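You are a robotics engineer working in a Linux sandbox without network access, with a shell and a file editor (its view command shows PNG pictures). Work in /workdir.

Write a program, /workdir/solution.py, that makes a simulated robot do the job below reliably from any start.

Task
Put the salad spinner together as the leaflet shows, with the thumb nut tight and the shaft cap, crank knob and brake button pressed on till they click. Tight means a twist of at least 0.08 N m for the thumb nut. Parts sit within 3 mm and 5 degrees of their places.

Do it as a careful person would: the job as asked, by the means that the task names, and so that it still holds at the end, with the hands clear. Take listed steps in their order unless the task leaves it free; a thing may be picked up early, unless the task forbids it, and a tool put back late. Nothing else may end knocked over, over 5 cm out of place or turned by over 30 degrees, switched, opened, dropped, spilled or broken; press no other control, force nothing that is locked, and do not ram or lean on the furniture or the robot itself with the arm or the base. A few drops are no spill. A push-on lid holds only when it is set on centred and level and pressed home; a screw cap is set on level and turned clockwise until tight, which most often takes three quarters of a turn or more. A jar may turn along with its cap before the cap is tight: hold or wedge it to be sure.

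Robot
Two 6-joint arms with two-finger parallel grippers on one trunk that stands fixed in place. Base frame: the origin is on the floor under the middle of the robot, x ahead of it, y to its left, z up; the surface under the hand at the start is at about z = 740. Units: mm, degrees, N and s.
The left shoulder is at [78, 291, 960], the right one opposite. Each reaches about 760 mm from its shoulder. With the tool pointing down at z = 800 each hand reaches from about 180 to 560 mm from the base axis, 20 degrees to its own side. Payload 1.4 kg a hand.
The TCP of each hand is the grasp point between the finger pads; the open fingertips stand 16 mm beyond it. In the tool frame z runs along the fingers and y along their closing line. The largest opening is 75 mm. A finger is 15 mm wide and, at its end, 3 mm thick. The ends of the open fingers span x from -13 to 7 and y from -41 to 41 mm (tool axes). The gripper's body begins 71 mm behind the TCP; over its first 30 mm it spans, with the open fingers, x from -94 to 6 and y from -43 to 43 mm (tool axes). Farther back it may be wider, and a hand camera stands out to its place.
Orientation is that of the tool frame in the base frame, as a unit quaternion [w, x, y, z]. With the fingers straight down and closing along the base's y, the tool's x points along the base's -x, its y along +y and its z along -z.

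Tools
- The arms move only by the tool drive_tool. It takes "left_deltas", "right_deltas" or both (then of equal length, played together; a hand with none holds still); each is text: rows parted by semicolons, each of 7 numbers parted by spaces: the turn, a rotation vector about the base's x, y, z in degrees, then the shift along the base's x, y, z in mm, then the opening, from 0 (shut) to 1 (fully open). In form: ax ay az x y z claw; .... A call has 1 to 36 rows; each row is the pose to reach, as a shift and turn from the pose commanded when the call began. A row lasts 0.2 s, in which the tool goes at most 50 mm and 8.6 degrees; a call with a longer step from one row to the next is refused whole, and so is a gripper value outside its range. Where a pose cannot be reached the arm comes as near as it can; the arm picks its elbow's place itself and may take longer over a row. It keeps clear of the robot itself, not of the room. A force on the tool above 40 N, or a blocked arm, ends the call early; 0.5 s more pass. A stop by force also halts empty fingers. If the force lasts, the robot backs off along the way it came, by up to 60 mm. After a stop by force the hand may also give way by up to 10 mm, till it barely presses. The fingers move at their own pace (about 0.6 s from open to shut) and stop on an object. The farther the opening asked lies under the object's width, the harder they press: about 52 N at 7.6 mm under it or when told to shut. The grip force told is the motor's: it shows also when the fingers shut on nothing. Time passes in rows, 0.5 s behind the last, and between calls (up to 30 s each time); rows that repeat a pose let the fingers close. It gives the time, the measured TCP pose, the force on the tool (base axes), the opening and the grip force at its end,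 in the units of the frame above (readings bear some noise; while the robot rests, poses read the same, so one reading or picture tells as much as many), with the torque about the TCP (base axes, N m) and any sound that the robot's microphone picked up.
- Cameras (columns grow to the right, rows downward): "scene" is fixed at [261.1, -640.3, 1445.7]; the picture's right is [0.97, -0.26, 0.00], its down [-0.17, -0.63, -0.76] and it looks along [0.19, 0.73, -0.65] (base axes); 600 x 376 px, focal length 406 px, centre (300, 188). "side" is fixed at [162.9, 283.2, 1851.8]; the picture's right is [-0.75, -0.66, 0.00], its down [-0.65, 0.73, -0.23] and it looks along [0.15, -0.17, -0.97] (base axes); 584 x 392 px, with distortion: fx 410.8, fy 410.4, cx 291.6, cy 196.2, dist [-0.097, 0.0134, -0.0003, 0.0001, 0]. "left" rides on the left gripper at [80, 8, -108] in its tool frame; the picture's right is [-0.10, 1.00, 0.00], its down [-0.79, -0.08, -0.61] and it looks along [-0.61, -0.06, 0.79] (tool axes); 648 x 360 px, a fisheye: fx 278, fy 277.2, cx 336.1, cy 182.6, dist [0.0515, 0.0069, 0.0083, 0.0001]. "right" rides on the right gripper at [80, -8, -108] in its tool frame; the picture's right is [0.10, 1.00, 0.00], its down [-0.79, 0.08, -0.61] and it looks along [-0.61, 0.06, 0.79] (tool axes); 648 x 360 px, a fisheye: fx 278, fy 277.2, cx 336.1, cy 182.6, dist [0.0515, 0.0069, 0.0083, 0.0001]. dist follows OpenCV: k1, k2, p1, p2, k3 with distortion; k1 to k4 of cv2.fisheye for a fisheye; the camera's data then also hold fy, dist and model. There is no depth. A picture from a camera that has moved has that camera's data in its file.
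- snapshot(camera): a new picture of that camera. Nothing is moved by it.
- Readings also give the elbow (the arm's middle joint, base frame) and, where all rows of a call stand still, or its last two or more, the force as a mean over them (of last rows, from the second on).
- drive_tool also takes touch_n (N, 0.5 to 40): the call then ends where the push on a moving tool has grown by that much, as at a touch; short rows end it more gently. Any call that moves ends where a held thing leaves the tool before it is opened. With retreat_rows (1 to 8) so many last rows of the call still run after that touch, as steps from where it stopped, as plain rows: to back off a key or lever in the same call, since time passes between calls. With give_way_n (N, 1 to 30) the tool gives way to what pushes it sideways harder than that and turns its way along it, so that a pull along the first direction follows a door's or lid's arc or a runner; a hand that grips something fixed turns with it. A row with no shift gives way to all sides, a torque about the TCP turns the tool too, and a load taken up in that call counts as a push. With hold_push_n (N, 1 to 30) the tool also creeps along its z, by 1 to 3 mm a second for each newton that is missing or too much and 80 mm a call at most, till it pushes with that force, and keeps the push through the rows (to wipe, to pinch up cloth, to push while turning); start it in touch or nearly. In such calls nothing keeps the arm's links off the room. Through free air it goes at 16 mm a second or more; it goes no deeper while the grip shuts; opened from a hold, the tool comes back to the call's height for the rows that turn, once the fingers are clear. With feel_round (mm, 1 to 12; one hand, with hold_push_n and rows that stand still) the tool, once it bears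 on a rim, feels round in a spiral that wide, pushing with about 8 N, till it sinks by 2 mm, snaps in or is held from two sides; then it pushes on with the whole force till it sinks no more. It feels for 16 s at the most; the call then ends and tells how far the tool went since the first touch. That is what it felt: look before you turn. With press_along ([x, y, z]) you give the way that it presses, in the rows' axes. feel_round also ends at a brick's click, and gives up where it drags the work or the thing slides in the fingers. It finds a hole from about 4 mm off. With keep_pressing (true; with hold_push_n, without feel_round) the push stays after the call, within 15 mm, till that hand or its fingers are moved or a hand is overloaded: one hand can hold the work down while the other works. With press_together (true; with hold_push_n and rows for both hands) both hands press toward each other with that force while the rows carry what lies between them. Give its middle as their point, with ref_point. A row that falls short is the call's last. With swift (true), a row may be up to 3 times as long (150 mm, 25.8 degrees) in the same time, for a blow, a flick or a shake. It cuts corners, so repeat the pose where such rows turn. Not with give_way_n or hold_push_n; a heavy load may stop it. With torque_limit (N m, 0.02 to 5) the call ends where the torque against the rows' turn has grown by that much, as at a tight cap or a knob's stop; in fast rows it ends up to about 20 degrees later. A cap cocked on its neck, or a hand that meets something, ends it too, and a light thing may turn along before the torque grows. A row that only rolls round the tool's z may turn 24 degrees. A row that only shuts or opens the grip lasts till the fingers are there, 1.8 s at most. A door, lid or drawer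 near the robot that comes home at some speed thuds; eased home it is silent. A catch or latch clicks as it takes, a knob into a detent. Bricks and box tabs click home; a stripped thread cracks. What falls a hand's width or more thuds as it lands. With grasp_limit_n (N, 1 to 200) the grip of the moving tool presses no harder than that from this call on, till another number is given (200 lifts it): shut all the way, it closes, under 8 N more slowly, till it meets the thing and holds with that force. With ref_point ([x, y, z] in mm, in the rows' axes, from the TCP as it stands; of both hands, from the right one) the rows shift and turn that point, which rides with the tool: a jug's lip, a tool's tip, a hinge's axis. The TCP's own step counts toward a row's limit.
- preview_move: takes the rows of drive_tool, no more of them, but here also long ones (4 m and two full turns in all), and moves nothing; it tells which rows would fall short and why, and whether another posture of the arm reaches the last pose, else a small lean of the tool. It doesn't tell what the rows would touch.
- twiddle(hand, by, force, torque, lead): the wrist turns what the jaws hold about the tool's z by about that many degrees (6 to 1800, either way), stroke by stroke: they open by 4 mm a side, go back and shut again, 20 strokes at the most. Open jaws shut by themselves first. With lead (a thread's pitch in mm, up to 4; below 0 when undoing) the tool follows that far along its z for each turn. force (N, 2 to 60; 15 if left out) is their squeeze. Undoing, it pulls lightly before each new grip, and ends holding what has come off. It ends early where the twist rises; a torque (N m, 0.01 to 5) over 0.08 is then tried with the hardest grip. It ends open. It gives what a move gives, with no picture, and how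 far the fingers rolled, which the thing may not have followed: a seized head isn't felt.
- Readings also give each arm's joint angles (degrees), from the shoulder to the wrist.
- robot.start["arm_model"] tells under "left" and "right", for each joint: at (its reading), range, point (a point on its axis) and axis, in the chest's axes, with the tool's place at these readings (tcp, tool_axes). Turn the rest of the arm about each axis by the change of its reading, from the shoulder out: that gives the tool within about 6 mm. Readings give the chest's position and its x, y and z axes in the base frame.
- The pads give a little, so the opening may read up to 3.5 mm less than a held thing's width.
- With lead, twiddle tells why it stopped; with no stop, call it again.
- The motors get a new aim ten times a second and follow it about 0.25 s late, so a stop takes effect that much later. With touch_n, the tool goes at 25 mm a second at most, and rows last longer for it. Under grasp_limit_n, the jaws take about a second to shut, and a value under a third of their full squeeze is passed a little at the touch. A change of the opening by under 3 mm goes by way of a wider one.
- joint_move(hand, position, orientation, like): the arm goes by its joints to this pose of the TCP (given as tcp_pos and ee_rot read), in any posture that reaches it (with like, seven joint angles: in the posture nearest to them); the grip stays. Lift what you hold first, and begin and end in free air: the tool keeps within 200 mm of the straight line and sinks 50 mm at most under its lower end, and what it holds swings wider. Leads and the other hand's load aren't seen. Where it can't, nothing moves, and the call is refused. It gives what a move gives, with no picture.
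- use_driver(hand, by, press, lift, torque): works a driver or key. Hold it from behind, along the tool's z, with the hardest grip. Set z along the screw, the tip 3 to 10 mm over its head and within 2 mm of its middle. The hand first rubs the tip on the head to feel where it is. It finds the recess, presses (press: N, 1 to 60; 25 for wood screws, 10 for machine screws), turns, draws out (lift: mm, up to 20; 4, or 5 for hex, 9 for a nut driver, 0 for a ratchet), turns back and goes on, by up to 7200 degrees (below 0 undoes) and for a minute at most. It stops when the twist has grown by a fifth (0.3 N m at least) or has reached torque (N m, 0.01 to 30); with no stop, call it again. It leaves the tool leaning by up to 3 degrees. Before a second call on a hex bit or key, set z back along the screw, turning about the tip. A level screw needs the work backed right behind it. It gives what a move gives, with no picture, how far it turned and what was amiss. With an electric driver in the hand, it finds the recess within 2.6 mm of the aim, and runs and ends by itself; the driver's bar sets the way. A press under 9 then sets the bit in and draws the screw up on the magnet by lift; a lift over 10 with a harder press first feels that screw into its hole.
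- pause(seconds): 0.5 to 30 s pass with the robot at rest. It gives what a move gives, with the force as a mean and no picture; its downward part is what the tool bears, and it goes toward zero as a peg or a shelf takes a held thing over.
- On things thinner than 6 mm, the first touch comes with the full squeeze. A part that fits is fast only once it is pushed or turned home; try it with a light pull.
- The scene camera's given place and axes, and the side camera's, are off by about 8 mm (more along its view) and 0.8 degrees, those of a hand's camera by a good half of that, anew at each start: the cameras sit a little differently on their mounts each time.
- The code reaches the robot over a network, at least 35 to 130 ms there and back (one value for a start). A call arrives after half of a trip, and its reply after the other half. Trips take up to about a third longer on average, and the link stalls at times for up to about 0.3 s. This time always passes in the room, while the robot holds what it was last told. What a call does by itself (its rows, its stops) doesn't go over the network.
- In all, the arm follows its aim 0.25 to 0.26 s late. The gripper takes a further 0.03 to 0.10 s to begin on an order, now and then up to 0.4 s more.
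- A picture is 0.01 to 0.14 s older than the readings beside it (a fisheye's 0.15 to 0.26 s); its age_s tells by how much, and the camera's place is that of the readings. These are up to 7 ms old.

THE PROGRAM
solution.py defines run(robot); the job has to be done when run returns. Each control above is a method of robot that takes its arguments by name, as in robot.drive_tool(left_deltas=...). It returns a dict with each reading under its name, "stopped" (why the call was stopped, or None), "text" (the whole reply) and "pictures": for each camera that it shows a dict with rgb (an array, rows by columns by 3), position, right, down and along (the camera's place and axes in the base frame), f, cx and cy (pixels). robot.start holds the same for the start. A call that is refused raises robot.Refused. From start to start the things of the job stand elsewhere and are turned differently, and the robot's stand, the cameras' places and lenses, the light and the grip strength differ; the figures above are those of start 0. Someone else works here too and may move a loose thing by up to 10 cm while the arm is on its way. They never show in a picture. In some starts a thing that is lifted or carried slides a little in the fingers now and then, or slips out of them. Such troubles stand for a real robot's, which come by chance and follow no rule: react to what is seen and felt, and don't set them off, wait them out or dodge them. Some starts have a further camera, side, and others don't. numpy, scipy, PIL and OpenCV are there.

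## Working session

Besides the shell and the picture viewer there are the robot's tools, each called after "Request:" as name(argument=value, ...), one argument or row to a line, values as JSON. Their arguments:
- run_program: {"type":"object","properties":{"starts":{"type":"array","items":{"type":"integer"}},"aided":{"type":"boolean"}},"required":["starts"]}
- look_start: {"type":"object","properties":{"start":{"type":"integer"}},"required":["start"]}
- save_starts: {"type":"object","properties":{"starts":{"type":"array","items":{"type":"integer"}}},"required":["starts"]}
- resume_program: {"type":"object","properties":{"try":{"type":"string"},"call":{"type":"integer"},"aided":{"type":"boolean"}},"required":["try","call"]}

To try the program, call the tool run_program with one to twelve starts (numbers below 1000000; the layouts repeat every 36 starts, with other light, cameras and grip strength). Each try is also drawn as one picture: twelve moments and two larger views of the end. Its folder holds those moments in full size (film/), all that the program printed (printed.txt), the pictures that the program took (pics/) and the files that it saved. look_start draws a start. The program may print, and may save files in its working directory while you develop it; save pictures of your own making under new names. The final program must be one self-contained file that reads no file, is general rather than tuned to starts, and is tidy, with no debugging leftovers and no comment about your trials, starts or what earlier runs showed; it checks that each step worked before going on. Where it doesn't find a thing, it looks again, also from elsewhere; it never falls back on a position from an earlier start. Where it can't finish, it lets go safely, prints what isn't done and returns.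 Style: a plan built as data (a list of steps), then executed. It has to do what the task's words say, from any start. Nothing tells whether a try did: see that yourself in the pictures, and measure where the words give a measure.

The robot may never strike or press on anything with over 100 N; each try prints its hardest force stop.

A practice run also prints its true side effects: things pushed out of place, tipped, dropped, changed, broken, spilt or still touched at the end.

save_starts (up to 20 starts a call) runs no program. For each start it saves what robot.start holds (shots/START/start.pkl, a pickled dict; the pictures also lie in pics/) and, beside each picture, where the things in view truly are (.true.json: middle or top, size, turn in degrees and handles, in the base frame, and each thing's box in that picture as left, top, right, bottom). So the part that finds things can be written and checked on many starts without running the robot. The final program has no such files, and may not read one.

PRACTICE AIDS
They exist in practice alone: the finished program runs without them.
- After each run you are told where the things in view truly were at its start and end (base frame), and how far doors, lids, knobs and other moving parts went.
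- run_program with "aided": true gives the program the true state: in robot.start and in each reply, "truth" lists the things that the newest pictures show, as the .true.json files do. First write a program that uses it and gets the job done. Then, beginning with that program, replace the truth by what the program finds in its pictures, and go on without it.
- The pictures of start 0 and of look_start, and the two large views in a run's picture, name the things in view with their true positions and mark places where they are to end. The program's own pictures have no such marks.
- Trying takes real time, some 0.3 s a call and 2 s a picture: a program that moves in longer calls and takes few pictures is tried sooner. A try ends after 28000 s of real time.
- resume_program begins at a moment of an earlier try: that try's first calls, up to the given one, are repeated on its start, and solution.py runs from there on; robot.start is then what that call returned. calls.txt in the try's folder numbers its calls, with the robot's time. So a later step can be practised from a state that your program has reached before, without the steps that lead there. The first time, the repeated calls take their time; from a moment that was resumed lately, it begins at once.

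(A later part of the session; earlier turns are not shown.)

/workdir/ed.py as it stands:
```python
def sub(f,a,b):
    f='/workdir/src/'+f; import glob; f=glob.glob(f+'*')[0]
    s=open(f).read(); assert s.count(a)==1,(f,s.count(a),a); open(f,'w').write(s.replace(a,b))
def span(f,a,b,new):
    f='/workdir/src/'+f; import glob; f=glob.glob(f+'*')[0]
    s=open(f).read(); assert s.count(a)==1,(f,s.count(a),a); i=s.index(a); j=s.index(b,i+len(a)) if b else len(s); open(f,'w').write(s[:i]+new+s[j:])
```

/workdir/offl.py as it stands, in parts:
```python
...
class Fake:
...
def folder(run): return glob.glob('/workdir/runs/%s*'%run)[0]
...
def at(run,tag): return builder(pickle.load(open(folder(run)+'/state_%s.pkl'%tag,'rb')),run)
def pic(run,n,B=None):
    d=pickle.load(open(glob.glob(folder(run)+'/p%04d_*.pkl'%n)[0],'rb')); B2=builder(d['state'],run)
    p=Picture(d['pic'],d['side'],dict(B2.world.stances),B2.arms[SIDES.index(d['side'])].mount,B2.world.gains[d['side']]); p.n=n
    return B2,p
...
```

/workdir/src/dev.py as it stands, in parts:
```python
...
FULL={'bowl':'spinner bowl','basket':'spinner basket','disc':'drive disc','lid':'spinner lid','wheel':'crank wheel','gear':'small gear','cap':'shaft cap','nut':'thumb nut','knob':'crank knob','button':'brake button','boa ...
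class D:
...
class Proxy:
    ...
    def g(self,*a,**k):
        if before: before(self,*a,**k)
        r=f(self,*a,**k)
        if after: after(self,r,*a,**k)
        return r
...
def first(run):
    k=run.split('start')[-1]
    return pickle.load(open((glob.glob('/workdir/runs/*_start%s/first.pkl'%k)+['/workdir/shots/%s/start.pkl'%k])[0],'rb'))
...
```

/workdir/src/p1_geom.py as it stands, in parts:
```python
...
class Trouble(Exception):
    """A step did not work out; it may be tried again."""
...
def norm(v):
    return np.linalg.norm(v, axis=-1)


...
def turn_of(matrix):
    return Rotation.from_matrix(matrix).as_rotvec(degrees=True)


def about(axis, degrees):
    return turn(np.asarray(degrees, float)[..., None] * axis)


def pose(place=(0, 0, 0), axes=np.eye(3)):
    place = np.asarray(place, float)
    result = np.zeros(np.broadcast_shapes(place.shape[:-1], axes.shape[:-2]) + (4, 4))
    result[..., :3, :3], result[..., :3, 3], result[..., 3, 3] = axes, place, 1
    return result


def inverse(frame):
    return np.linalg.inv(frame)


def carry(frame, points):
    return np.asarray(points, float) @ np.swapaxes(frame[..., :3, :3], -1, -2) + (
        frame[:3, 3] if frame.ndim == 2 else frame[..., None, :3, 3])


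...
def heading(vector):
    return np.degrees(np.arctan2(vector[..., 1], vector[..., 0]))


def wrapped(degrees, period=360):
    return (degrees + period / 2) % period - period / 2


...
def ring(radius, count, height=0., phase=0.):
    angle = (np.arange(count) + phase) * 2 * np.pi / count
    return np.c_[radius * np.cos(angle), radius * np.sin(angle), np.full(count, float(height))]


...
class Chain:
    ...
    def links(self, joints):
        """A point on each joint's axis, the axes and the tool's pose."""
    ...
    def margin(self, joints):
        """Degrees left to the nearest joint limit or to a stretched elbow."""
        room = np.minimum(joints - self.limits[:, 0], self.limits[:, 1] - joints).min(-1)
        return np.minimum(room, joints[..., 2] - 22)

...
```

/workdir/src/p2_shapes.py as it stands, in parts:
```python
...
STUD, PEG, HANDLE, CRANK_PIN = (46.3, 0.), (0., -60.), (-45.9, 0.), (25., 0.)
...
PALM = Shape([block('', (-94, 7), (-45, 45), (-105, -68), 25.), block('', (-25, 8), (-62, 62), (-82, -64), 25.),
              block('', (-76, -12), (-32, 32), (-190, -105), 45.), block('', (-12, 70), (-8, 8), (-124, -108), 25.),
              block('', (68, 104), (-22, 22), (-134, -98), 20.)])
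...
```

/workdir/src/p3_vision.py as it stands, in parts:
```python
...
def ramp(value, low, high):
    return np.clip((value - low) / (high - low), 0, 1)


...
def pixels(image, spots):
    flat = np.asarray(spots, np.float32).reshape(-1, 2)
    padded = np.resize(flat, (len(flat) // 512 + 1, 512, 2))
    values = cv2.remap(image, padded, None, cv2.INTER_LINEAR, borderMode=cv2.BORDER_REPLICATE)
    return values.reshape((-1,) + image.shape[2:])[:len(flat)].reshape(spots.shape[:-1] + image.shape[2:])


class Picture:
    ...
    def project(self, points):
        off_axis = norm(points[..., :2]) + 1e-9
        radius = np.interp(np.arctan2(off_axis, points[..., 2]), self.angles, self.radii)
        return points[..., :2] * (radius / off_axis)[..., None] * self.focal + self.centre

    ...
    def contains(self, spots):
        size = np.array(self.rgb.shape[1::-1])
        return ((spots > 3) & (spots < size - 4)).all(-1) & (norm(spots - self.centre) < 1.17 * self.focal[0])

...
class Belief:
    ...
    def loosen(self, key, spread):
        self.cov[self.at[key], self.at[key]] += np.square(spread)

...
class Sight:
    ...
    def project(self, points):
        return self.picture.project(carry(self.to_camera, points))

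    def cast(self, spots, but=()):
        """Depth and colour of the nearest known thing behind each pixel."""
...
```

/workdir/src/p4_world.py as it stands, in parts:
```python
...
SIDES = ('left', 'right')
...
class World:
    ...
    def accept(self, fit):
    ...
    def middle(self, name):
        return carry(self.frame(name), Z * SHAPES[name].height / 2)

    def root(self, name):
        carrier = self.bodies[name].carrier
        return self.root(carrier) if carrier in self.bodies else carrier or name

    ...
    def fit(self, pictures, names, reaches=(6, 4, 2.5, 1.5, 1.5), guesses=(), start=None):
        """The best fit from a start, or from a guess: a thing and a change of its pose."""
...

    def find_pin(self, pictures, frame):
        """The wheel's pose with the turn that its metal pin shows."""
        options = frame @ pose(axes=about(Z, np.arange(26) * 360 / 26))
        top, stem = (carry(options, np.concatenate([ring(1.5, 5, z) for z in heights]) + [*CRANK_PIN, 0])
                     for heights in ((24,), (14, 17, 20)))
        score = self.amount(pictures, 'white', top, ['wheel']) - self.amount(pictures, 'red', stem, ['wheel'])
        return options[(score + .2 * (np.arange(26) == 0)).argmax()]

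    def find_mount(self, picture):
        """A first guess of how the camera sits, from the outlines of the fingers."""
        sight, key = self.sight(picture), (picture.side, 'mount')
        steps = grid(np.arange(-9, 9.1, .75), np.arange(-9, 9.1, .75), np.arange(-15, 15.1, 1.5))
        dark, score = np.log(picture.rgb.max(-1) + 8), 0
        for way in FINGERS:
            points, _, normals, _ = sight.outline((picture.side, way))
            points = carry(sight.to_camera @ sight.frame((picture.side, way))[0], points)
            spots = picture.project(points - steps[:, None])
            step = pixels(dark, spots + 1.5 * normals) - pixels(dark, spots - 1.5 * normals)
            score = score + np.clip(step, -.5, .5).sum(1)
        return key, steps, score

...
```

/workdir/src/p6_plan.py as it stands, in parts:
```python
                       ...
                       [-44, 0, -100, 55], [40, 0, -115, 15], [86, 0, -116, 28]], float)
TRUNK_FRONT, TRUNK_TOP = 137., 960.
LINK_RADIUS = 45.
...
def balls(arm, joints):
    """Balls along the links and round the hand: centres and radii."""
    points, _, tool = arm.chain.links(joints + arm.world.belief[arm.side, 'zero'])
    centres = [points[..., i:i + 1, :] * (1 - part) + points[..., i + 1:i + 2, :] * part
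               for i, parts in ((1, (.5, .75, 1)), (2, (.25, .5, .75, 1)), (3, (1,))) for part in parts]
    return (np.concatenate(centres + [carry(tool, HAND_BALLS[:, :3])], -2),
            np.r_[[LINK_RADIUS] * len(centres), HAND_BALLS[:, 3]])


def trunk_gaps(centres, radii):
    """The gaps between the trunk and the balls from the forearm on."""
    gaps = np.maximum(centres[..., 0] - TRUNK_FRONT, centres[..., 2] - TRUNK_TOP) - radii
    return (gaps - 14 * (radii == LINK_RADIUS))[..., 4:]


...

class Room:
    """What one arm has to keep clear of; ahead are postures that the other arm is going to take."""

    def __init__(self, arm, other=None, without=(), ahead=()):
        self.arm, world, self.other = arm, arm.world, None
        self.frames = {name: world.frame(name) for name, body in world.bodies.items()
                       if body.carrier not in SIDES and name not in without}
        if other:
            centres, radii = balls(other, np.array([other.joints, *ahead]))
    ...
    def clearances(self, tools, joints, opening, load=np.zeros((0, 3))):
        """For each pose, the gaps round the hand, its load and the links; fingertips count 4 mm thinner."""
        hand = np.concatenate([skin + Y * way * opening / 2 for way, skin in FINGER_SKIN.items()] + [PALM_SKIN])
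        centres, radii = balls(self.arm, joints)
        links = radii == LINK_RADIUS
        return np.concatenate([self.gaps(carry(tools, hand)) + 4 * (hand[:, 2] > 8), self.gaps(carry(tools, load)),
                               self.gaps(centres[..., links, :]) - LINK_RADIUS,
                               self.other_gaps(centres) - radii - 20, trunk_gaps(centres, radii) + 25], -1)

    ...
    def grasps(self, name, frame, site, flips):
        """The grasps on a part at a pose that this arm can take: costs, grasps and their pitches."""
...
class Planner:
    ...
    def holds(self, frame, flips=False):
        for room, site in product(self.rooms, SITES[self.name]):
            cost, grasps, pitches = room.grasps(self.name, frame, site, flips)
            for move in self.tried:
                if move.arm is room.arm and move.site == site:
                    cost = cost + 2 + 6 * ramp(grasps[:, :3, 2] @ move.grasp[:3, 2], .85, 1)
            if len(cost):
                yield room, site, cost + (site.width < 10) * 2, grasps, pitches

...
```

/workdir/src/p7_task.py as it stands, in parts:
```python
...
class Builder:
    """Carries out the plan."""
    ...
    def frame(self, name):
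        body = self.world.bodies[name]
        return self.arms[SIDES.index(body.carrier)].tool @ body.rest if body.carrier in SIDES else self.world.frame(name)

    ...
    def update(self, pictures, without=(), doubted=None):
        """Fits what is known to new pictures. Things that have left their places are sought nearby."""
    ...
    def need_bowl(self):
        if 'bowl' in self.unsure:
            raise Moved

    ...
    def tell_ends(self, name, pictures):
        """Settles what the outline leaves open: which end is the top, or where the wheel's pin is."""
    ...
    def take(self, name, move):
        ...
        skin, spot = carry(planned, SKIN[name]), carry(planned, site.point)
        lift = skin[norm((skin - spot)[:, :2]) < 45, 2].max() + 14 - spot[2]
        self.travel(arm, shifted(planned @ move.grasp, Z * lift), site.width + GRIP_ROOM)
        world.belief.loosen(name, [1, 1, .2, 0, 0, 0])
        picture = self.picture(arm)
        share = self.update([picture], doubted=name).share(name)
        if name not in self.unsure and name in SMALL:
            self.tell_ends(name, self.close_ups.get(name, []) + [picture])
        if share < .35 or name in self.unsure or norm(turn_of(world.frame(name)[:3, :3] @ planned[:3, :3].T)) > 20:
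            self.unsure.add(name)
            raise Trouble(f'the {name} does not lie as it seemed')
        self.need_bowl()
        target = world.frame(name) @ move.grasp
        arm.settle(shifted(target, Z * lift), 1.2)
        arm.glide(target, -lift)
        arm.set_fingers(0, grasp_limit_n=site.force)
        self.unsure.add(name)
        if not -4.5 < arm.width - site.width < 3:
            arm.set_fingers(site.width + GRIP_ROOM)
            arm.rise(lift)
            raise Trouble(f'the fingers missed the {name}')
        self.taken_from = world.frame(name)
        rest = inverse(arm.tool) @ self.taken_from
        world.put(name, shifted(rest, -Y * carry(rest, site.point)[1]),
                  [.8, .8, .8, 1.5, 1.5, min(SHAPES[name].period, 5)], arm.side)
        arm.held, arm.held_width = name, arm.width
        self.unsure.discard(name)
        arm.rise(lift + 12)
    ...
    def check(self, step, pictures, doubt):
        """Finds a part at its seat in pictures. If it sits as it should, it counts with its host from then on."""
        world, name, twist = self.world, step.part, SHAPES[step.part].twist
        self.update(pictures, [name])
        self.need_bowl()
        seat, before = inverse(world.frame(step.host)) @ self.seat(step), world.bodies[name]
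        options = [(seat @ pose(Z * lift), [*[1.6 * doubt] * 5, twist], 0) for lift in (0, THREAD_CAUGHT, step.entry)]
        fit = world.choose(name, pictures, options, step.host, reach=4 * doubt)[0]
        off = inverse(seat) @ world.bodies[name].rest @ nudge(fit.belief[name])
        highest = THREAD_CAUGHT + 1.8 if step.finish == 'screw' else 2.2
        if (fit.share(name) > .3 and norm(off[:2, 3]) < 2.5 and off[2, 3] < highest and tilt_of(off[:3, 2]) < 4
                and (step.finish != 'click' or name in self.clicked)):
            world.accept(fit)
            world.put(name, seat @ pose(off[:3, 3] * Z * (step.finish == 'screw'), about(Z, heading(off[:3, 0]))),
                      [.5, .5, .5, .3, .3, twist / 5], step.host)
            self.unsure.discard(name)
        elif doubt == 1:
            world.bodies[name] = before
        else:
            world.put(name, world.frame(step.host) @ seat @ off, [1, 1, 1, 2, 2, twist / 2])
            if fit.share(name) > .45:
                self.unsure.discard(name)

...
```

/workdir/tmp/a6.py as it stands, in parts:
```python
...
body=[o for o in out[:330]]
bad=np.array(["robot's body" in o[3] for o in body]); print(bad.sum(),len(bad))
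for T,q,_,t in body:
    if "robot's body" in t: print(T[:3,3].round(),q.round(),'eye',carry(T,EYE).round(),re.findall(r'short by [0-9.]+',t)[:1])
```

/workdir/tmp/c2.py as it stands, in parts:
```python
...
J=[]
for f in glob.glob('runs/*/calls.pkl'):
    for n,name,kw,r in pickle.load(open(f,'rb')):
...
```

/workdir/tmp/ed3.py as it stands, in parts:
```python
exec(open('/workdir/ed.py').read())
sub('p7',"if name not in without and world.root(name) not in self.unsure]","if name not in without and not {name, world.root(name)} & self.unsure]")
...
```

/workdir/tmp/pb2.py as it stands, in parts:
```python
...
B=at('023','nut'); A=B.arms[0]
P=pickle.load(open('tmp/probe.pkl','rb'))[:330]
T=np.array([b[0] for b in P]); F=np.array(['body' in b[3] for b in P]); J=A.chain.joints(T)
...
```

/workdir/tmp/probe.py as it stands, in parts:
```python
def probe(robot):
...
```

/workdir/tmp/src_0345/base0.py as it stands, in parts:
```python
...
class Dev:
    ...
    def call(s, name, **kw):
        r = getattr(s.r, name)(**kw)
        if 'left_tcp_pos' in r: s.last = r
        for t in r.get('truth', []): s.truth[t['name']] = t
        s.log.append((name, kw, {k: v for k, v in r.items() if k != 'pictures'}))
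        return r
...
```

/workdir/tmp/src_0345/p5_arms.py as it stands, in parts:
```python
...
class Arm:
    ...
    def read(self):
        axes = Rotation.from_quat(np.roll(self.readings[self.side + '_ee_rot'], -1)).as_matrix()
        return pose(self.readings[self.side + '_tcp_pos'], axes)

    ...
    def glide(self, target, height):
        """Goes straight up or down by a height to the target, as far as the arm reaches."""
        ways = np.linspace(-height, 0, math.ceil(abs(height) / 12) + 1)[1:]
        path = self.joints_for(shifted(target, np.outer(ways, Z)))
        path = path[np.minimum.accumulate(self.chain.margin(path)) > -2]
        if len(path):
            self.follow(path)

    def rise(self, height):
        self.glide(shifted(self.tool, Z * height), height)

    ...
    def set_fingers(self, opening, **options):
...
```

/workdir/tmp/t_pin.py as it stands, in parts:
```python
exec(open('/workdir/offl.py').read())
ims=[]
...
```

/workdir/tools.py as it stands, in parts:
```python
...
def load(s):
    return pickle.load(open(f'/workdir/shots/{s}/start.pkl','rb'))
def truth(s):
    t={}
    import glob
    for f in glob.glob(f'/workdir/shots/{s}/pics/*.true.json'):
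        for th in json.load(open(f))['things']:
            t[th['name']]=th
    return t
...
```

View /workdir/tmp/v.png

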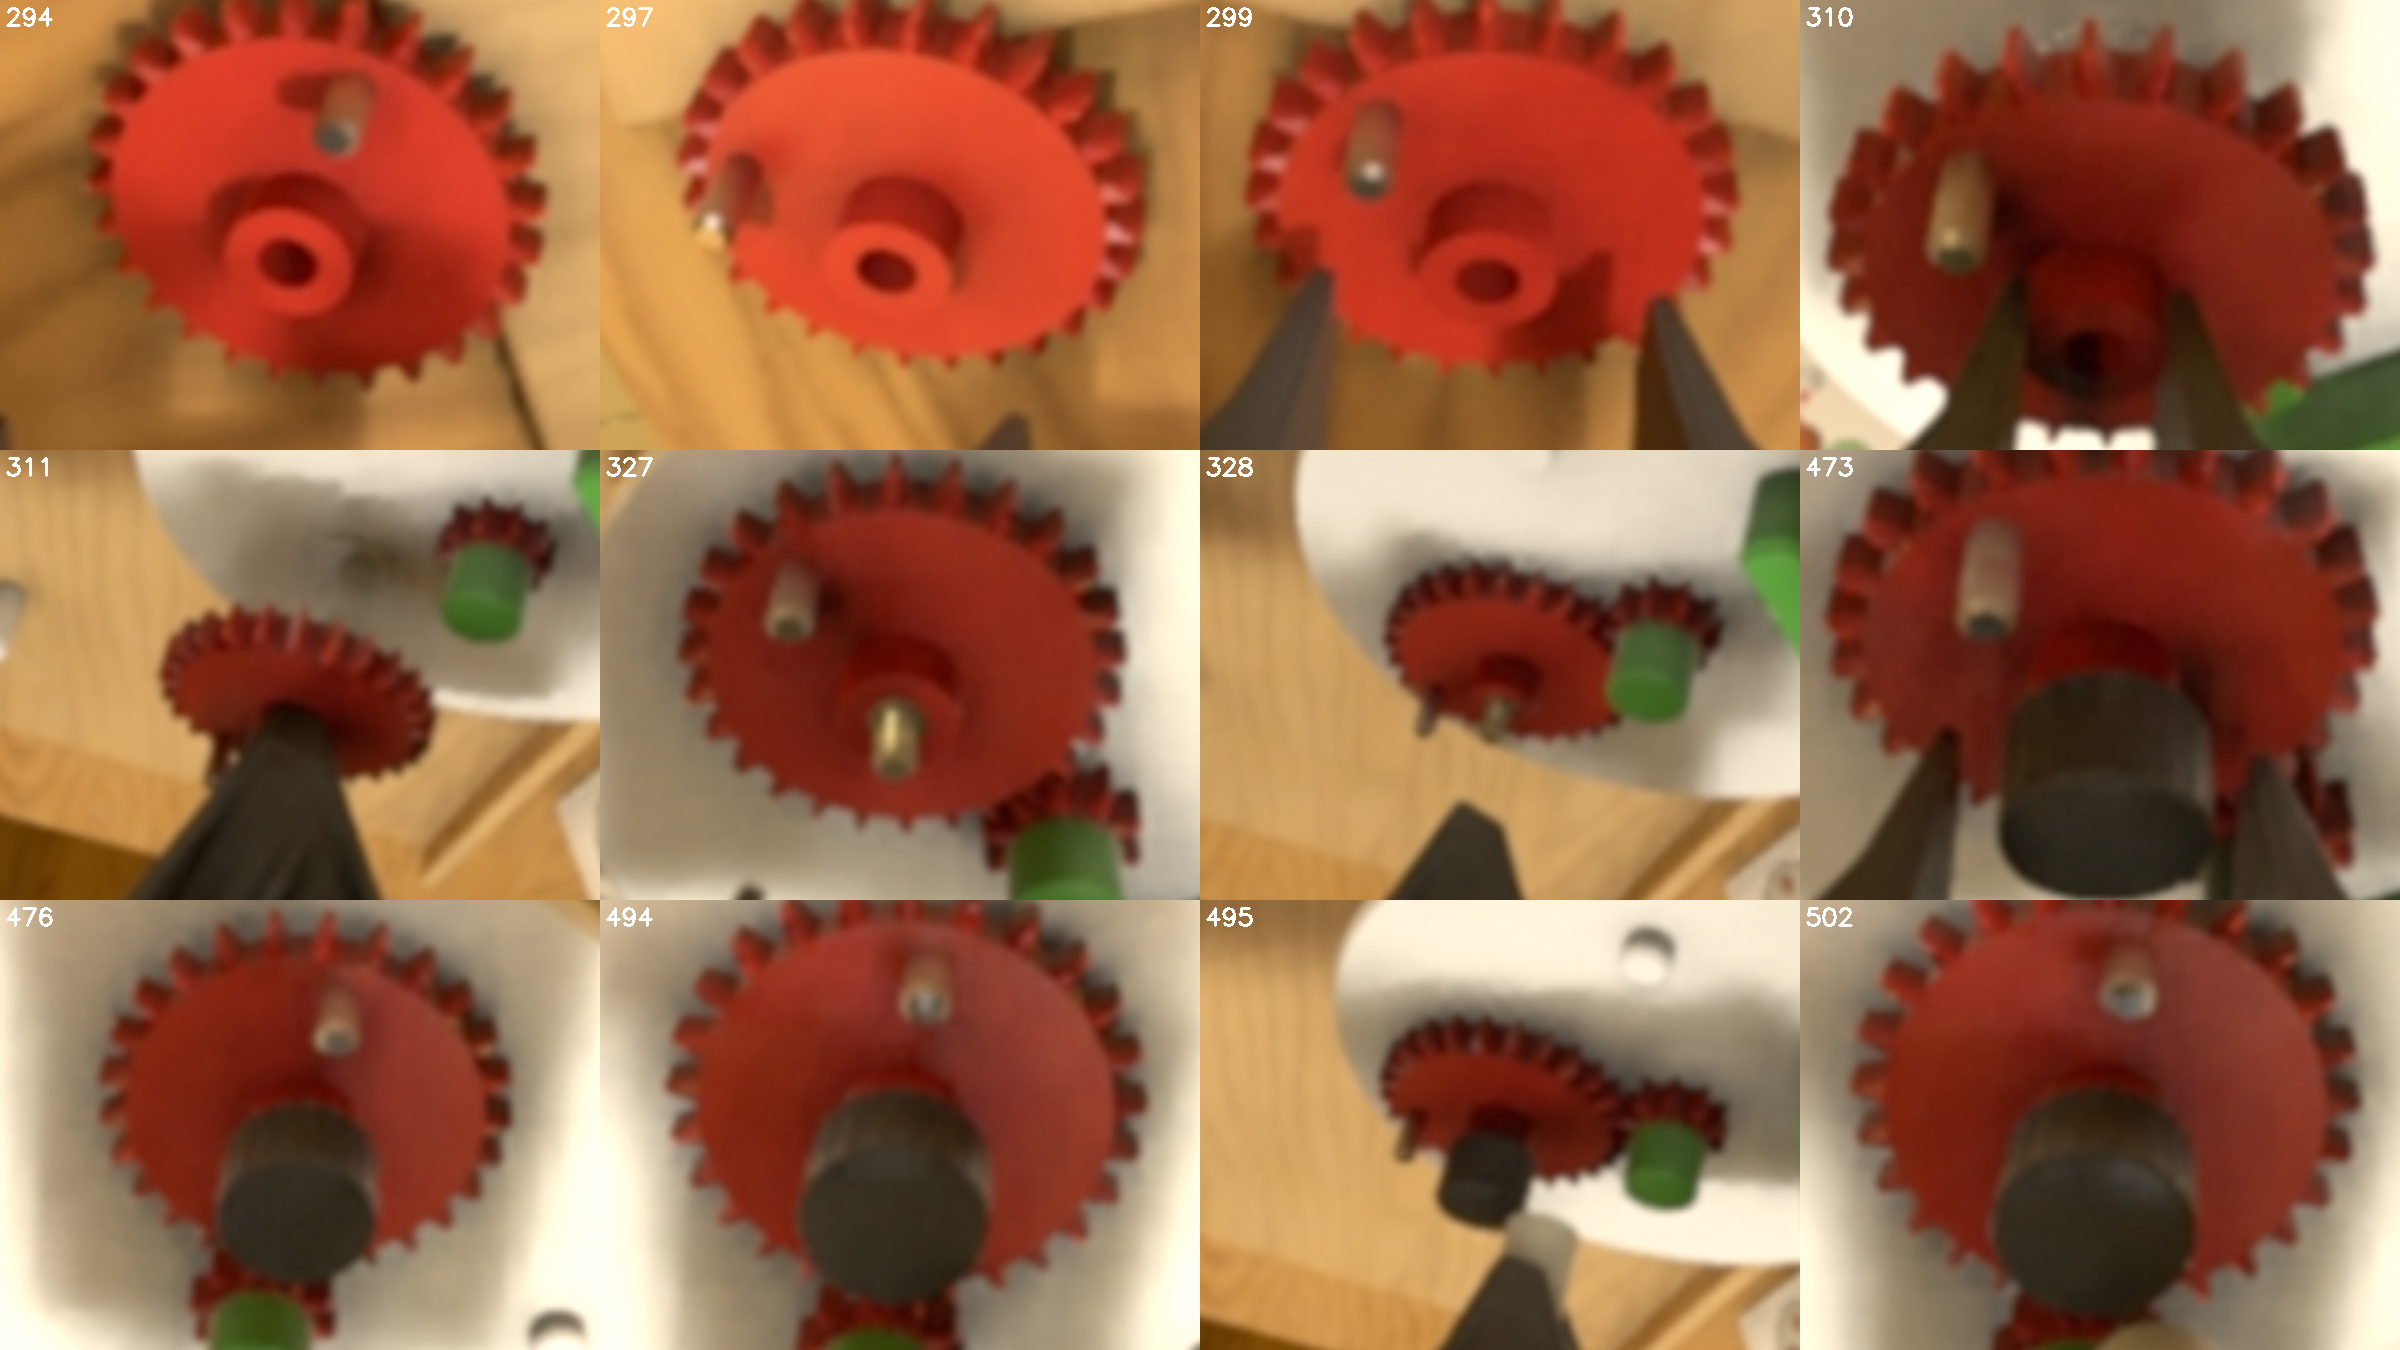

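```bash
cd /workdir && cat > tmp/t_trunk.py <<'E'
exec(open('/workdir/offl.py').read())
for run in sorted(glob.glob('runs/02[3-9]*')):
    if '024' in run: continue
    calls=pickle.load(open(run+'/calls.pkl','rb'))
    r=Fake(); r.start=first(run); B=Builder(r)
    for n,name,kw,rep in calls:
        for k,v in rep.items():
            if isinstance(v,str) and "robot's body" in v:
                side=k.split()[0]; a=B.arms[SIDES.index(side)]; a.readings.update(rep); q=a.joints
                c,rad=balls(a,q); g=np.maximum(c[:,0]-137,c[:,2]-960)-rad
                print(run,n,side,q.round(),re.findall('short by [0-9.]+',v),g.round(),c[4+g[4:].argmin()].round())
E
python3 tmp/t_trunk.py; python3 - <<'E'
exec(open('/workdir/offl.py').read())
B=at('029','gear'); print(B.world.belief['left','zero'],B.world.belief['right','zero'],B.world.belief['left','base'],B.world.belief['right','base'])
E
```

```text
runs/023_start0 225 left [ 48.  11. 138.   5.  95.  17.] ['short by 4.0'] [ 85. 149. 214. 169. 125.  80.  42.  63. 119.  88. 114.  73.  77.  46.  -3.] [162. 135. 871.]
runs/028_start3 34 left [ 75.  65.  45.  41. 117.  13.] ['short by 8.0'] [ 11.  39.  67.  61.  55.  48.  42.  15. 123.  79. 103.  44.  42.  40.   8.] [ 173. -150.  870.]
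runs/028_start3 114 right [ 75.  58.  79.  50. 133. -70.] ['short by 10.0'] [ 26.  61.  96.  62.  27.  -8.  -2.  -4. 123. 153.  63. 102.  28. 108. 122.] [166.  87. 997.]
runs/028_start3 121 right [ 75.  58.  78.  50. 134. -70.] ['short by 7.0'] [ 24.  59.  94.  59.  25.  -9.  -3.  -5. 123. 153.  63. 102.  28. 107. 121.] [166.  89. 996.]
runs/028_start4 97 right [ 77.  67.  36.  65. 106. -82.] ['short by 14.0'] [  7.  33.  59.  59.  60.  61.  62.  -5.  91. 112.  38.  65.   6. 116. 143.] [177. 217. 994.]
runs/028_start4 99 right [ 77.  67.  36.  65. 106. -82.] ['short by 15.0'] [  7.  33.  58.  59.  60.  61.  61.  -5.  92. 112.  39.  66.   6. 116. 144.] [177. 217. 994.]
runs/029_start61 129 right [  73.   51.   68.   49.   93. -101.] ['short by 11.0'] [ 38.  80. 122. 105.  89.  72.  56.  21.  98. 104.  53.  61.  18. 140. 172.] [210. 174. 923.]
runs/029_start61 131 right [  73.   51.   68.   48.   93. -101.] ['short by 35.0'] [ 38.  80. 122. 105.  88.  71.  54.  21.  98. 104.  53.  61.  18. 140. 172.] [210. 175. 922.]
runs/029_start61 143 left [ 33.  18. 137.  21. 105.  23.] ['short by 8.0'] [ 81. 143. 206. 157. 108.  62.  95. 100. 110. 102. 113. 102. 102.  58.   0.] [165. 187. 872.]
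runs/029_start61 151 right [  73.   51.   68.   50.   93. -101.] ['short by 12.0'] [ 38.  79. 121. 104.  88.  72.  56.  22.  98. 104.  53.  61.  19. 140. 173.] [211. 175. 923.]
runs/029_start61 164 left [ 33.  19. 136.  22. 105.  23.] ['short by 7.0'] [ 80. 143. 205. 156. 108.  64.  97. 101. 111. 102. 114. 103. 103.  59.   1.] [166. 185. 872.]
[-0.3  0.1 -0.6 -4.3 -0.3  0.4] [-0.2 -0.4  0.2  1.1  0.3  0.7] [-13.7  -0.8   5.2] [10.1 -1.2  1.8]
```

```bash
cd /workdir && cat > tmp/t_trunk.py <<'E'
exec(open('/workdir/offl.py').read())
def G(a,q):
    pts,_,T=a.chain.links(q); c=carry(T,PALM.corners); g=np.maximum(c[:,0]-137,c[:,2]-960).reshape(-1,8).min(1)
    L=np.array([pts[2]*.25+pts[3]*.75,pts[3],pts[4]]); return g,np.maximum(L[:,0]-137,L[:,2]-960)-45
for run in sorted(glob.glob('runs/02[3-9]*')):
    if '024' in run: continue
    calls=pickle.load(open(run+'/calls.pkl','rb'))
    r=Fake(); r.start=first(run); B=Builder(r); ok=[]
    for n,name,kw,rep in calls:
        if 'left_tcp_pos' in rep or 'right_tcp_pos' in rep:
            B.arms[0].readings.update(rep)
            for a in B.arms: ok.append(np.concatenate(G(a,a.joints)))
        for k,v in rep.items():
            if isinstance(v,str) and "robot's body" in v:
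                side=k.split()[0]; a=B.arms[SIDES.index(side)]; q=a.joints
                print(run,n,side,q.round(),*G(a,q))
    print('   min over run',np.min(ok,0))
out=pickle.load(open('tmp/probe.pkl','rb'))
r=Fake(); r.start=first('/workdir/shots/start0'); B=Builder(r); l=B.arms[0]
rows=[(np.concatenate(G(l,q)),q,"robot's body" in t,re.findall('short by ([0-9.]+)',t),T[:3,3]) for T,q,oq,t in out[:330]]
for r in sorted(rows,key=lambda r:r[0].min()):
    if -25<r[0].min()<14 or (r[2] and r[0].min()>0): print(r[2],r[3],r[0].round(),r[1].round(),r[4].round())
E
python3 tmp/t_trunk.py
```

```text
runs/023_start0 225 left [ 48.  11. 138.   5.  95.  17.] [67.3 65.9 58.6 30.8 -6.5] [79.8 41.9 63.5]
   min over run [67.3 65.9 58.6 30.8 -6.5 56.2 41.9 63.5]
   min over run [102.8  98.4 140.6 111.5  92.4 143.1 182.4 150. ]
   min over run [103.   98.7 120.   99.4  81.9 148.  130.5 101.6]
   min over run [90.4 87.4 90.6 77.9 46.2 50.3 74.1 85.9]
   min over run [ 96.6  92.8 110.2 106.8  70.5  88.2 119.2 116.1]
runs/028_start3 34 left [ 75.  65.  45.  41. 117.  13.] [40.6 40.3 14.  32.3  3. ] [48.3 41.9 15.4]
runs/028_start3 114 right [ 75.  58.  79.  50. 133. -70.] [ 27.7  74.9  -9.2  82.6 116.9] [-7.5 -2.  -4.4]
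runs/028_start3 121 right [ 75.  58.  78.  50. 134. -70.] [ 27.8  74.7  -9.7  82.  115.8] [-9.3 -2.6 -5. ]
   min over run [ 26.   40.3 -10.9  32.3   3.   -9.3  -3.5  -6. ]
runs/028_start4 97 right [ 77.  67.  36.  65. 106. -82.] [ -0.3  62.4  20.   79.1 142.3] [60.9 61.7 -4.9]
runs/028_start4 99 right [ 77.  67.  36.  65. 106. -82.] [ -0.   62.6  20.3  79.3 142.5] [60.6 61.3 -4.6]
   min over run [-0.3 62.4 20.  55.2 17.2 60.6 61.3 -4.9]
runs/029_start61 129 right [  73.   51.   68.   49.   93. -101.] [ 18.5  87.5  37.7 101.4 178. ] [72.2 55.6 21. ]
runs/029_start61 131 right [  73.   51.   68.   48.   93. -101.] [ 18.6  87.6  37.8 101.4 177.9] [71.2 54.4 20.9]
runs/029_start61 143 left [ 33.  18. 137.  21. 105.  23.] [100.5 101.5 104.3  40.9   4. ] [62.1 95.3 99.6]
runs/029_start61 151 right [  73.   51.   68.   50.   93. -101.] [ 19.1  88.1  38.2 102.  178.6] [71.8 55.6 21.6]
runs/029_start61 164 left [ 33.  19. 136.  22. 105.  23.] [101.3 102.2 105.7  42.    5.1] [ 64.   97.2 101. ]
   min over run [18.2 54.7 37.3 40.9  4.  30.6 52.  20.6]
True ['15.0'] [ 61.  55.  82.  12. -25.  94.  77.  77.] [ 12.  -1. 146.  34.  90.  -6.] [219. 272. 817.]
False [] [ -8. -25.  14.  30.  24. 129. 100.  38.] [ 66.   1. 131.  15.  72. -26.] [168. -28. 884.]
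True ['64.0'] [-12. -19.  10. -14. -24. 104.  75.   6.] [ -7. -26. 157.  48.  90.  16.] [150. 299. 839.]
False [] [ 16.  12.  36.  -2. -24. 140. 113.  40.] [ 55.  -3. 132.  58. 123. 102.] [230. 155. 882.]
False [] [ 23.  17.  42.  -0. -24. 136. 124.  56.] [  8. -35. 150.  44.  77. -29.] [226. 260. 891.]
True ['74.0'] [ 26.  19.  35.   1. -23. 131. 126.  59.] [-22. -43. 152.  46.  84. -12.] [208. 351. 895.]
True ['34.0'] [ -6. -23.   8.  27.  11. 116. 101.  31.] [ 75.  38.  80.  44.  86. -11.] [ 178. -147.  864.]
True ['63.0'] [ 21.  19.  -2.   9. -22.  44. -14.   4.] [ 27.   1. 170.  -6. 133.  68.] [245. 300. 772.]
False [] [-17. -21.  22.  16.   1. 122.  95.  42.] [ 61. -20. 149.   7.  70. -19.] [165.  25. 902.]
False [] [ 33.  33.  36.  13. -20.  98.  65.  15.] [-26. -24. 159.  25.  52. -60.] [257. 313. 847.]
True ['21.0'] [ 14.   3.  24.  11. -19.  83.  38.  21.] [ 40.  -8. 157.  12.  83. -17.] [212. 165. 803.]
False [] [ 78.  89.  61.  16. -19. 115.  81.  47.] [-49.  -1. 137.  21.  68. -43.] [277. 495. 852.]
False [] [ -4. -17.  14.   7. -19.  92.  50.   1.] [-57.  -2. 148.  12.  95.  11.] [192. 510. 816.]
False [] [ 24.  21.  64.  12. -18. 156. 143.  87.] [ 69. -25. 141.  24. 101.  13.] [181.  49. 938.]
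True ['86.0'] [ 32.  28.  71.  14. -17. 146. 144.  92.] [-60. -41. 147.  29.  79. -10.] [197. 495. 950.]
False [] [ 29.  16.  41.   7. -16. 151. 129.  61.] [ 57.  -5. 129.  34.  99.  21.] [221.  65. 896.]
False [] [ 68.  82.  75.  16. -16. 106.  88.  36.] [-17. -39. 159.  14.  83.  -7.] [291. 356. 895.]
False [] [ 34.  21.  59.  19. -16.  81.  70.  64.] [-48.  17. 128.  41.  90.  -3.] [202. 461. 811.]
False [] [ -1. -16.  12.  52.  71. 100.  60.  25.] [-44.  -4. 147.  31. 135.  81.] [153. 511. 844.]
False [] [ 69.  70.  56.  23. -14. 103.  65.  59.] [ 42.   2. 140.  27. 113.  62.] [271. 151. 828.]
False [] [-14.  -5.  26.  41.  70. 121. 120.  47.] [ 79.  50.  55.  83.  98. -47.] [196. -97. 897.]
True ['39.0'] [  1. -14.  17.  41.  30. 112.  85.  11.] [  6. -26. 155.  56. 122.  99.] [184. 339. 852.]
False [] [ 51.  46.  47.  23. -13.  94.  59.  52.] [ 61.  23. 115.  21.  98.  20.] [253. -29. 825.]
False [] [ 24.  21.  65.  17. -12. 171. 161.  88.] [ 69. -22. 135.  77. 127. 105.] [174. 191. 935.]
False [] [ 43.  39.  82.  24.  -7. 175. 161. 102.] [ 85.  -3. 120.  25. 120.  33.] [157. -55. 962.]
True ['55.0'] [  8.  -7.  33.  10.  -2. 105.  68.  39.] [-49.   8. 132.  52.  89.   7.] [179. 424. 846.]
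False [] [  2.  -7.  36.  39.  42. 130. 118.  46.] [71. 37. 78. 75. 87. 16.] [154. -33. 894.]
True ['12.0'] [ 89. 100.  61.  28.  -7.  75.  31.  57.] [ 39.   3. 151.  -0. 108.  31.] [290. 155. 801.]
False [] [ 52.  42.  75.  27.  -7. 119.  89.  72.] [-51.  14. 119.  43.  89. -11.] [229. 518. 851.]
False [] [ 32.  29.  73.  23.  -7. 172. 170.  96.] [-37. -31. 138.  76.  50. -94.] [206. 319. 945.]
False [] [ 63.  62.  83.  31.  -5. 139. 115.  52.] [-42. -13. 139.  22.  86.  -6.] [276. 483. 892.]
True ['58.0'] [12. -5. 30. 35. 14. 58. 28. 24.] [ 27.   3. 159.  21.  94. -50.] [193. 283. 773.]
True ['23.0'] [80. 85. 58. 33. -4. 65. 24. 61.] [ -1.  -5. 163.  -8. 100.  16.] [289. 319. 789.]
False [] [ 43.  39.  83.  27.  -4. 162. 157. 104.] [ 48. -33. 141.  28.  81.  -9.] [221.  92. 960.]
False [] [ -4.  10.  29.  68.  91. 135. 111.  37.] [-33. -18. 144.  53. 102.  84.] [208. 387. 870.]
True ['81.0'] [ 35.  31.  76.  26.  -3. 153. 172.  99.] [-62. -58. 144.  85.  52. -76.] [151. 323. 946.]
False [] [ 20.  -2.  34.  58.  57. 137. 117.  45.] [ 31. -24. 146.  46.  58. -67.] [192. 157. 888.]
False [] [ 36.  33.  77.  27.  -2. 173. 173. 100.] [ 54. -35. 138.  82. 129.  99.] [180. 257. 948.]
False [] [ 72.  66.  79.  36.  -1. 104.  74.  82.] [ 25.  -1. 142.  32. 100.  56.] [257. 203. 826.]
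True ['15.0'] [ 51.  40.  66.  26.  -0. 153. 154.  90.] [ 10. -42. 145.  48. 101.  18.] [237. 286. 930.]
False [] [ 15.  -0.  32.  47.  70. 141. 126.  56.] [ 72.  30.  87.  46.  71. -45.] [ 173. -126.  891.]
True ['4.0'] [59. 61. 33. 34.  0. 82. 39. 39.] [-32. -14. 161.  -9.  94.   4.] [284. 447. 836.]
False [] [ 16.   1.  32.  40.  20. 105.  69.  20.] [-46. -10. 149.  23. 101.  32.] [206. 462. 832.]
False [] [ 22.  18.  64.  28.   3. 144. 157.  88.] [-20. -55. 147.  66. 109.  39.] [151. 362. 926.]
False [] [ 84.  94. 101.  22.   3. 150. 129.  59.] [ 58.  12. 111.  39. 114.  51.] [282.  10. 898.]
False [] [ 43.  39.  83.  33.   3. 173. 163. 106.] [ 64. -20. 133.  28.  82.  -9.] [175.  26. 955.]
False [] [101. 104. 100.  40.   3. 116.  95.  95.] [ 58.  32.  91.  51. 103.  64.] [276. -45. 854.]
False [] [56. 44. 74. 38.  4. 64. 73. 76.] [ 59.  35. 102.  38.  91.  13.] [235.  -9. 791.]
False [] [35. 23. 40. 34.  4. 70. 31. 41.] [ 64.  29. 112.  18.  91.   4.] [232. -54. 796.]
False [] [41. 37. 29. 34.  4. 83. 43. 25.] [ 66.  20. 123.  -9. 100.  10.] [263. -99. 850.]
False [] [37. 27. 39. 35.  5. 77. 30. 42.] [ 44.   2. 150.   4.  84. -14.] [238. 119. 797.]
False [] [ 89.  97.  57.  42.   6. 103.  65.  60.] [ 37.  -5. 146.  14. 120.  47.] [307. 184. 845.]
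False [] [102. 107.  90.  43.   6. 124.  94.  88.] [ 15. -11. 143.  27.  99.  23.] [292. 246. 859.]
False [] [ 88.  90. 108.  38.   6. 154. 145.  81.] [ 61.  31.  80.  55. 104.  46.] [275. -75. 906.]
False [] [ 46.  42.  86.  36.   7. 187. 183. 109.] [-75. -22. 129.  70.  50. -87.] [176. 455. 958.]
False [] [ 70.  66.  83.  29.   8. 177. 164. 104.] [ 63.   4. 112.  27. 117.  32.] [285. -27. 959.]
False [] [106. 107. 113.  45.   8.  73.  97. 106.] [-25.  12. 140.  20.  86. -30.] [270. 409. 786.]
False [] [106. 115.  95.  44.   9. 140. 116.  79.] [ 53.  13. 113.  37. 114.  53.] [303.  35. 883.]
False [] [ 90. 101. 105.  43.  10. 146. 131.  79.] [ 31. -28. 145.  18. 103.  12.] [316. 180. 938.]
False [] [ 18.  13.  40.  26.  10. 154. 134.  61.] [-51. -13. 135.  49.  83. -34.] [187. 463. 895.]
False [] [ 14.  10.  55.  56.  41. 164. 149.  79.] [ 58. -14. 132.  41.  68. -45.] [169.  67. 918.]
False [] [ 40.  36.  53.  29.  12. 159. 139.  66.] [ 57.   2. 121.  50. 100.  51.] [204.  68. 899.]
False [] [23. 12. 39. 40. 17. 95. 54. 17.] [ 57.  -3. 147. -11.  79. -10.] [228.   0. 864.]
False [] [ 45.  41.  86.  40.  12. 175. 169. 109.] [-62. -25. 134.  34.  87.  -4.] [188. 534. 954.]
False [] [ 24.  20.  65.  35.  12. 172. 158.  89.] [ 77.  13. 104.  43. 101.  26.] [156. -62. 924.]
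True ['21.0'] [14. 12. 32. 70. 73. 86. 44. 28.] [ 18. -11. 157.  33.  78. -85.] [212. 258. 803.]
False [] [ 18.  12.  55.  51.  38. 152. 148.  74.] [69. 37. 70. 68. 93. 29.] [194. -90. 909.]
False [] [ 89.  80. 112.  50.  13.  86. 110. 110.] [-28.  12. 134.  34.  90. -55.] [252. 443. 808.]
True ['34.0'] [65. 60. 55. 49. 15. 60. 34. 60.] [-47.  13. 144.  -9.  90.  -0.] [276. 533. 787.]
True ['21.0'] [32. 23. 50. 82. 77. 58. 39. 46.] [ 16.   3. 159.  13.  54. -81.] [219. 189. 776.]
True ['4.0'] [ 34.  30.  76.  46.  23. 157. 169. 100.] [-24. -52. 144.  68. 103.  32.] [153. 356. 935.]
```

```bash
cd /workdir && sed -n 384,399p runs/029_start61/calls.txt | cut -c1-150; python3 - <<'E'
import pickle,collections,re
c=pickle.load(open('/workdir/runs/029_start61/calls.pkl','rb'))
t=0; tot=collections.defaultdict(lambda:[0,0,0])
for n,name,kw,r in c:
    if 'time' not in r: continue
    rows=sum(v.count(';')+1 for k,v in kw.items() if k.endswith('deltas'))
    key=name+('/push' if 'hold_push_n' in kw else '/fingers' if rows==1 else '')
    if 383<n<398 or 297<n<329: print(n,key,rows,'%.1f'%(r['time']-t))
    tot[key][0]+=1; tot[key][1]+=rows; tot[key][2]+=r['time']-t; t=r['time']
print(dict(tot))
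E
```

```text
384 807.2 s drive_tool
385 810.4 s drive_tool
386 811.7 s drive_tool
387 817.9 s drive_tool
388 818.7 s joint_move
389 819.6 s drive_tool
390 819.7 s snapshot
391 823.8 s drive_tool
392 827.0 s drive_tool
393 828.6 s drive_tool
394 835.2 s drive_tool
395 836.0 s joint_move
396 837.8 s drive_tool
397 837.8 s snapshot
398 841.9 s drive_tool
399 845.1 s drive_tool
298 drive_tool 10 3.6
300 drive_tool 9 3.0
301 drive_tool 9 2.4
302 drive_tool 3 1.2
303 drive_tool/fingers 1 1.5
304 drive_tool 4 1.4
305 drive_tool 12 3.1
306 drive_tool 11 2.9
307 drive_tool 11 2.8
308 drive_tool 14 3.4
309 drive_tool 14 3.4
312 drive_tool 9 3.0
313 drive_tool 9 2.3
314 drive_tool 9 2.4
315 drive_tool 9 2.3
316 drive_tool 9 2.4
319 drive_tool 9 2.9
320 drive_tool 9 2.4
321 drive_tool 9 2.4
322 drive_tool 2 1.0
323 drive_tool/push 18 4.1
324 joint_move 0 0.8
325 drive_tool/fingers 1 0.9
326 drive_tool 5 1.6
384 drive_tool 13 4.2
385 drive_tool 13 3.2
386 drive_tool/fingers 1 1.3
387 drive_tool/push 24 6.2
388 joint_move 0 0.8
389 drive_tool/fingers 1 0.9
391 drive_tool 13 4.2
392 drive_tool 13 3.2
393 drive_tool/fingers 1 1.6
394 drive_tool/push 24 6.6
395 joint_move 0 0.8
396 drive_tool/fingers 1 1.8
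{'drive_tool': [352, 3559, 993.9000000000001], 'drive_tool/fingers': [51, 51, 70.39999999999971], 'drive_tool/push': [45, 625, 153.99999999999994], 'joint_move': [36, 0, 30.600000000000335]}
```

```bash
cd /workdir && cat > tmp/ed4.py <<'E'
exec(open('/workdir/ed.py').read())
span('p4',"    def find_pin(self","    def find_mount",'''    def find_pin(self, pictures, frame):
        """The wheel's pose with the turn at which its metal pin shows grey against the red plate."""
        turns, score = pose(axes=about(Z, np.arange(26) * 360 / 26)), 1. * (np.arange(26) == 0)
        pin = carry(turns, np.concatenate([ring(1.8, 5, z) for z in range(13, 25, 2)]) + [*CRANK_PIN, 0]).reshape(-1, 3)
        for picture in pictures:
            sight = self.sight(picture)
            rays, spots = pin - carry(inverse(frame), sight.eye), sight.project(carry(frame, pin))
            on_plate = norm((pin + rays * (11 - pin[:, 2:]) / rays[:, 2:])[:, :2]) < 28.5
            seen = on_plate & picture.contains(spots) & (sight.cast(spots, ['wheel'])[0] > norm(rays) - 3)
            if seen.any():
                grey = np.log(pixels(picture.rgb, spots) + 8) @ [-1, .5, .5]
                grey = np.clip(grey - np.median(grey[seen]) - .15, 0, .5) * seen
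                score += grey.reshape(26, -1).sum(1) * min(1, 200 / norm(rays[0])) ** 2
        return frame @ turns[score.argmax()]

''')
span('p6',"def trunk_gaps(","class Room",'''def trunk_gaps(arm, joints):
    """The gaps between the trunk and the forearm, the wrist and the hand, as the robot reckons them."""
    points, _, tool = arm.chain.links(joints)
    links = np.stack([.25 * points[..., 2, :] + .75 * points[..., 3, :], points[..., 3, :], points[..., 4, :]], -2)
    gaps = (np.concatenate([links, carry(tool, PALM.corners)], -2) - TRUNK)[..., ::2].max(-1)
    return gaps - np.r_[[LINK_RADIUS] * 3, np.zeros(len(PALM.corners))]


def strain(arm, joints):
    """How awkward postures are; infinite where they cannot be taken."""
    margin, (_, _, elbow, wrist, swing, roll) = arm.chain.margin(joints), np.moveaxis(joints, -1, 0)
    gap = trunk_gaps(arm, joints).min(-1)
    cost = (8 * ramp(-margin, -12, -2) ** 2 + ((swing - 90) / 45) ** 2 + (roll / 80) ** 2
            + 3 * ramp(-elbow, -50, -25) + 6 * ramp(elbow, 135, 155) + 8 * ramp(-gap, -28, 0))
    folded = (elbow > 158) | ((wrist < 5) & (elbow > 125)) | (gap < 0)
    return np.where((margin > 2) & ~folded, cost, np.inf)


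''')
sub('p6',"TRUNK_FRONT, TRUNK_TOP = 137., 960.","TRUNK = np.array([145., 0, 960])  # its front and its top")
sub('p6',"trunk_gaps(centres, radii) + 25","trunk_gaps(self.arm, joints) + 25")
sub('p6',"    points, _, tool = arm.chain.links(joints + arm.world.belief[arm.side, 'zero'])\n","    points, _, tool = arm.chain.links(joints + arm.world.belief[arm.side, 'zero'])\n    base = arm.world.belief[arm.side, 'base']\n")
sub('p6',"HAND_BALLS[:, :3])], -2),","HAND_BALLS[:, :3])], -2) + base,")
sub('p6',"cost = cost + 2 + 6 * ramp(grasps[:, :3, 2] @ move.grasp[:3, 2], .85, 1)","cost = cost + 2 + 16 * ramp((grasps[:, :3, :3] * move.grasp[:3, :3]).sum((1, 2)), 2.55, 2.95)")
sub('p7','''        if share < .35 or name in self.unsure or norm(turn_of(world.frame(name)[:3, :3] @ planned[:3, :3].T)) > 20:
''','''        if share < .35 or name in self.unsure or norm(turn_of(world.frame(name)[:3, :3] @ planned[:3, :3].T)) > 20:
''')
sub('p7','''        arm.glide(target, -lift)
        arm.set_fingers(0, grasp_limit_n=site.force)
''','''        arm.glide(target, -lift)
        if norm((arm.tool - target)[:3, 3]) > 5:
            arm.rise(lift)
            raise Trouble(f'the hand does not get to the {name}')
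        arm.set_fingers(0, grasp_limit_n=site.force)
''')
sub('p7',"[.5, .5, .5, .3, .3, twist / 5], step.host)","[.5, .5, .5 if step.finish == 'screw' else .12, .2, .2, twist / 5], step.host)")
sub('p7','''        self.need_bowl()
        world.belief.loosen(name, [.4,''','''        self.need_bowl()
        if step.host == 'wheel':
            self.tell_ends('wheel', pictures)
        world.belief.loosen(name, [.4,''')
E
python3 tmp/ed4.py && cat > tmp/t_pin2.py <<'E'
exec(open('/workdir/offl.py').read())
for run in ('023','025','026','028_start3','029'):
  for f in sorted(glob.glob(folder(run)+'/p0*.pkl')):
    n=int(f.split('/')[-1][1:5])
    B,p=pic(run,n); W=B.world
    if 'wheel' not in W.bodies or W.bodies['wheel'].carrier in SIDES or ('wheel' in B.unsure and W.bodies['wheel'].carrier is None): continue
    S=W.sight(p); d=norm(S.eye-W.middle('wheel'))
    if d>260 or not p.contains(S.project(W.middle('wheel')[None]))[0]: continue
    try: W.accept(W.fit([p],[k for k in W.bodies if W.root(k) not in B.unsure]))
    except Exception as e: pass
    F=W.frame('wheel'); t=D.truth[FULL['wheel']]['yaw']; out=[]
    for k in (0,5,13):
        out.append(round(wrapped(heading(W.find_pin([p],F@pose(axes=about(Z,k*360/26)))[:3,0])-t)))
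    print(run,n,round(d),out,end=' | ')
  print()
E
python3 tmp/t_pin2.py
```

```text
023 228 163 [62, 62, 62] | 023 263 153 [0, 0, 0] | 023 315 166 [0, 69, 69] | 023 321 165 [0, 70, 14] | 023 323 165 [0, 70, 70] | 023 330 191 [0, 0, 0] | 023 339 171 [152, 152, 152] | 
025 336 176 [0, 0, 0] | 025 344 155 [0, 0, 0] | 025 351 157 [0, 0, 0] | 025 358 155 [1, 1, 1] | 025 365 155 [0, 0, 0] | 025 372 154 [0, 0, 0] | 025 379 154 [0, 0, 0] | 025 386 153 [0, 0, 0] | 025 393 151 [0, 0, 0] | 025 400 156 [1, 1, 1] | 025 407 154 [0, 0, 0] | 025 414 154 [0, 0, 0] | 025 421 154 [1, 1, 1] | 025 428 153 [14, 14, 14] | 025 434 159 [-58, -58, -58] | 025 508 152 [25, 25, 25] | 
026 355 147 [14, 14, 14] | 026 363 147 [14, 14, 14] | 026 369 148 [14, 14, 14] | 026 375 165 [28, 28, 28] | 026 380 243 [0, 69, -180] | 026 390 180 [28, 28, 28] | 026 400 198 [55, 69, 55] | 026 404 197 [97, 69, 97] | 026 414 211 [55, 55, 55] | 
028_start3 43 168 [0, 0, 0] | 
029 299 154 [0, 0, 0] | 029 327 170 [0, 0, 0] | 029 351 168 [-14, -14, -14] | 029 359 165 [-14, -14, -14] | 029 367 187 [0, 0, 0] | 029 373 171 [0, 0, 0] | 029 383 149 [0, 0, 0] | 029 390 149 [0, 0, 0] | 029 397 149 [-13, -13, -13] | 029 404 150 [-14, -14, -14] | 029 411 148 [0, 0, 0] | 029 418 145 [0, 0, 0] | 029 425 148 [-14, -14, -14] | 029 432 149 [0, 0, 0] | 029 439 145 [-13, -13, -13] | 029 446 147 [-13, -13, -13] | 029 453 144 [0, 0, 0] | 029 460 145 [-13, -13, -13] | 029 467 145 [0, 0, 0] | 029 473 139 [-10, -10, -10] | 029 476 186 [0, 0, 0] | 029 494 161 [0, 0, 0] | 029 502 150 [0, 0, 0] | 029 516 144 [1, 1, 1] | 029 549 144 [1, 1, 1] | 029 554 132 [1, 1, 1] | 029 556 132 [0, 0, 0] | 029 567 104 [-5, -5, -5] | 029 575 129 [-2, -2, -2] | 029 583 126 [-2, -2, -2] | 029 595 70 [177, -113, -3] | 
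```

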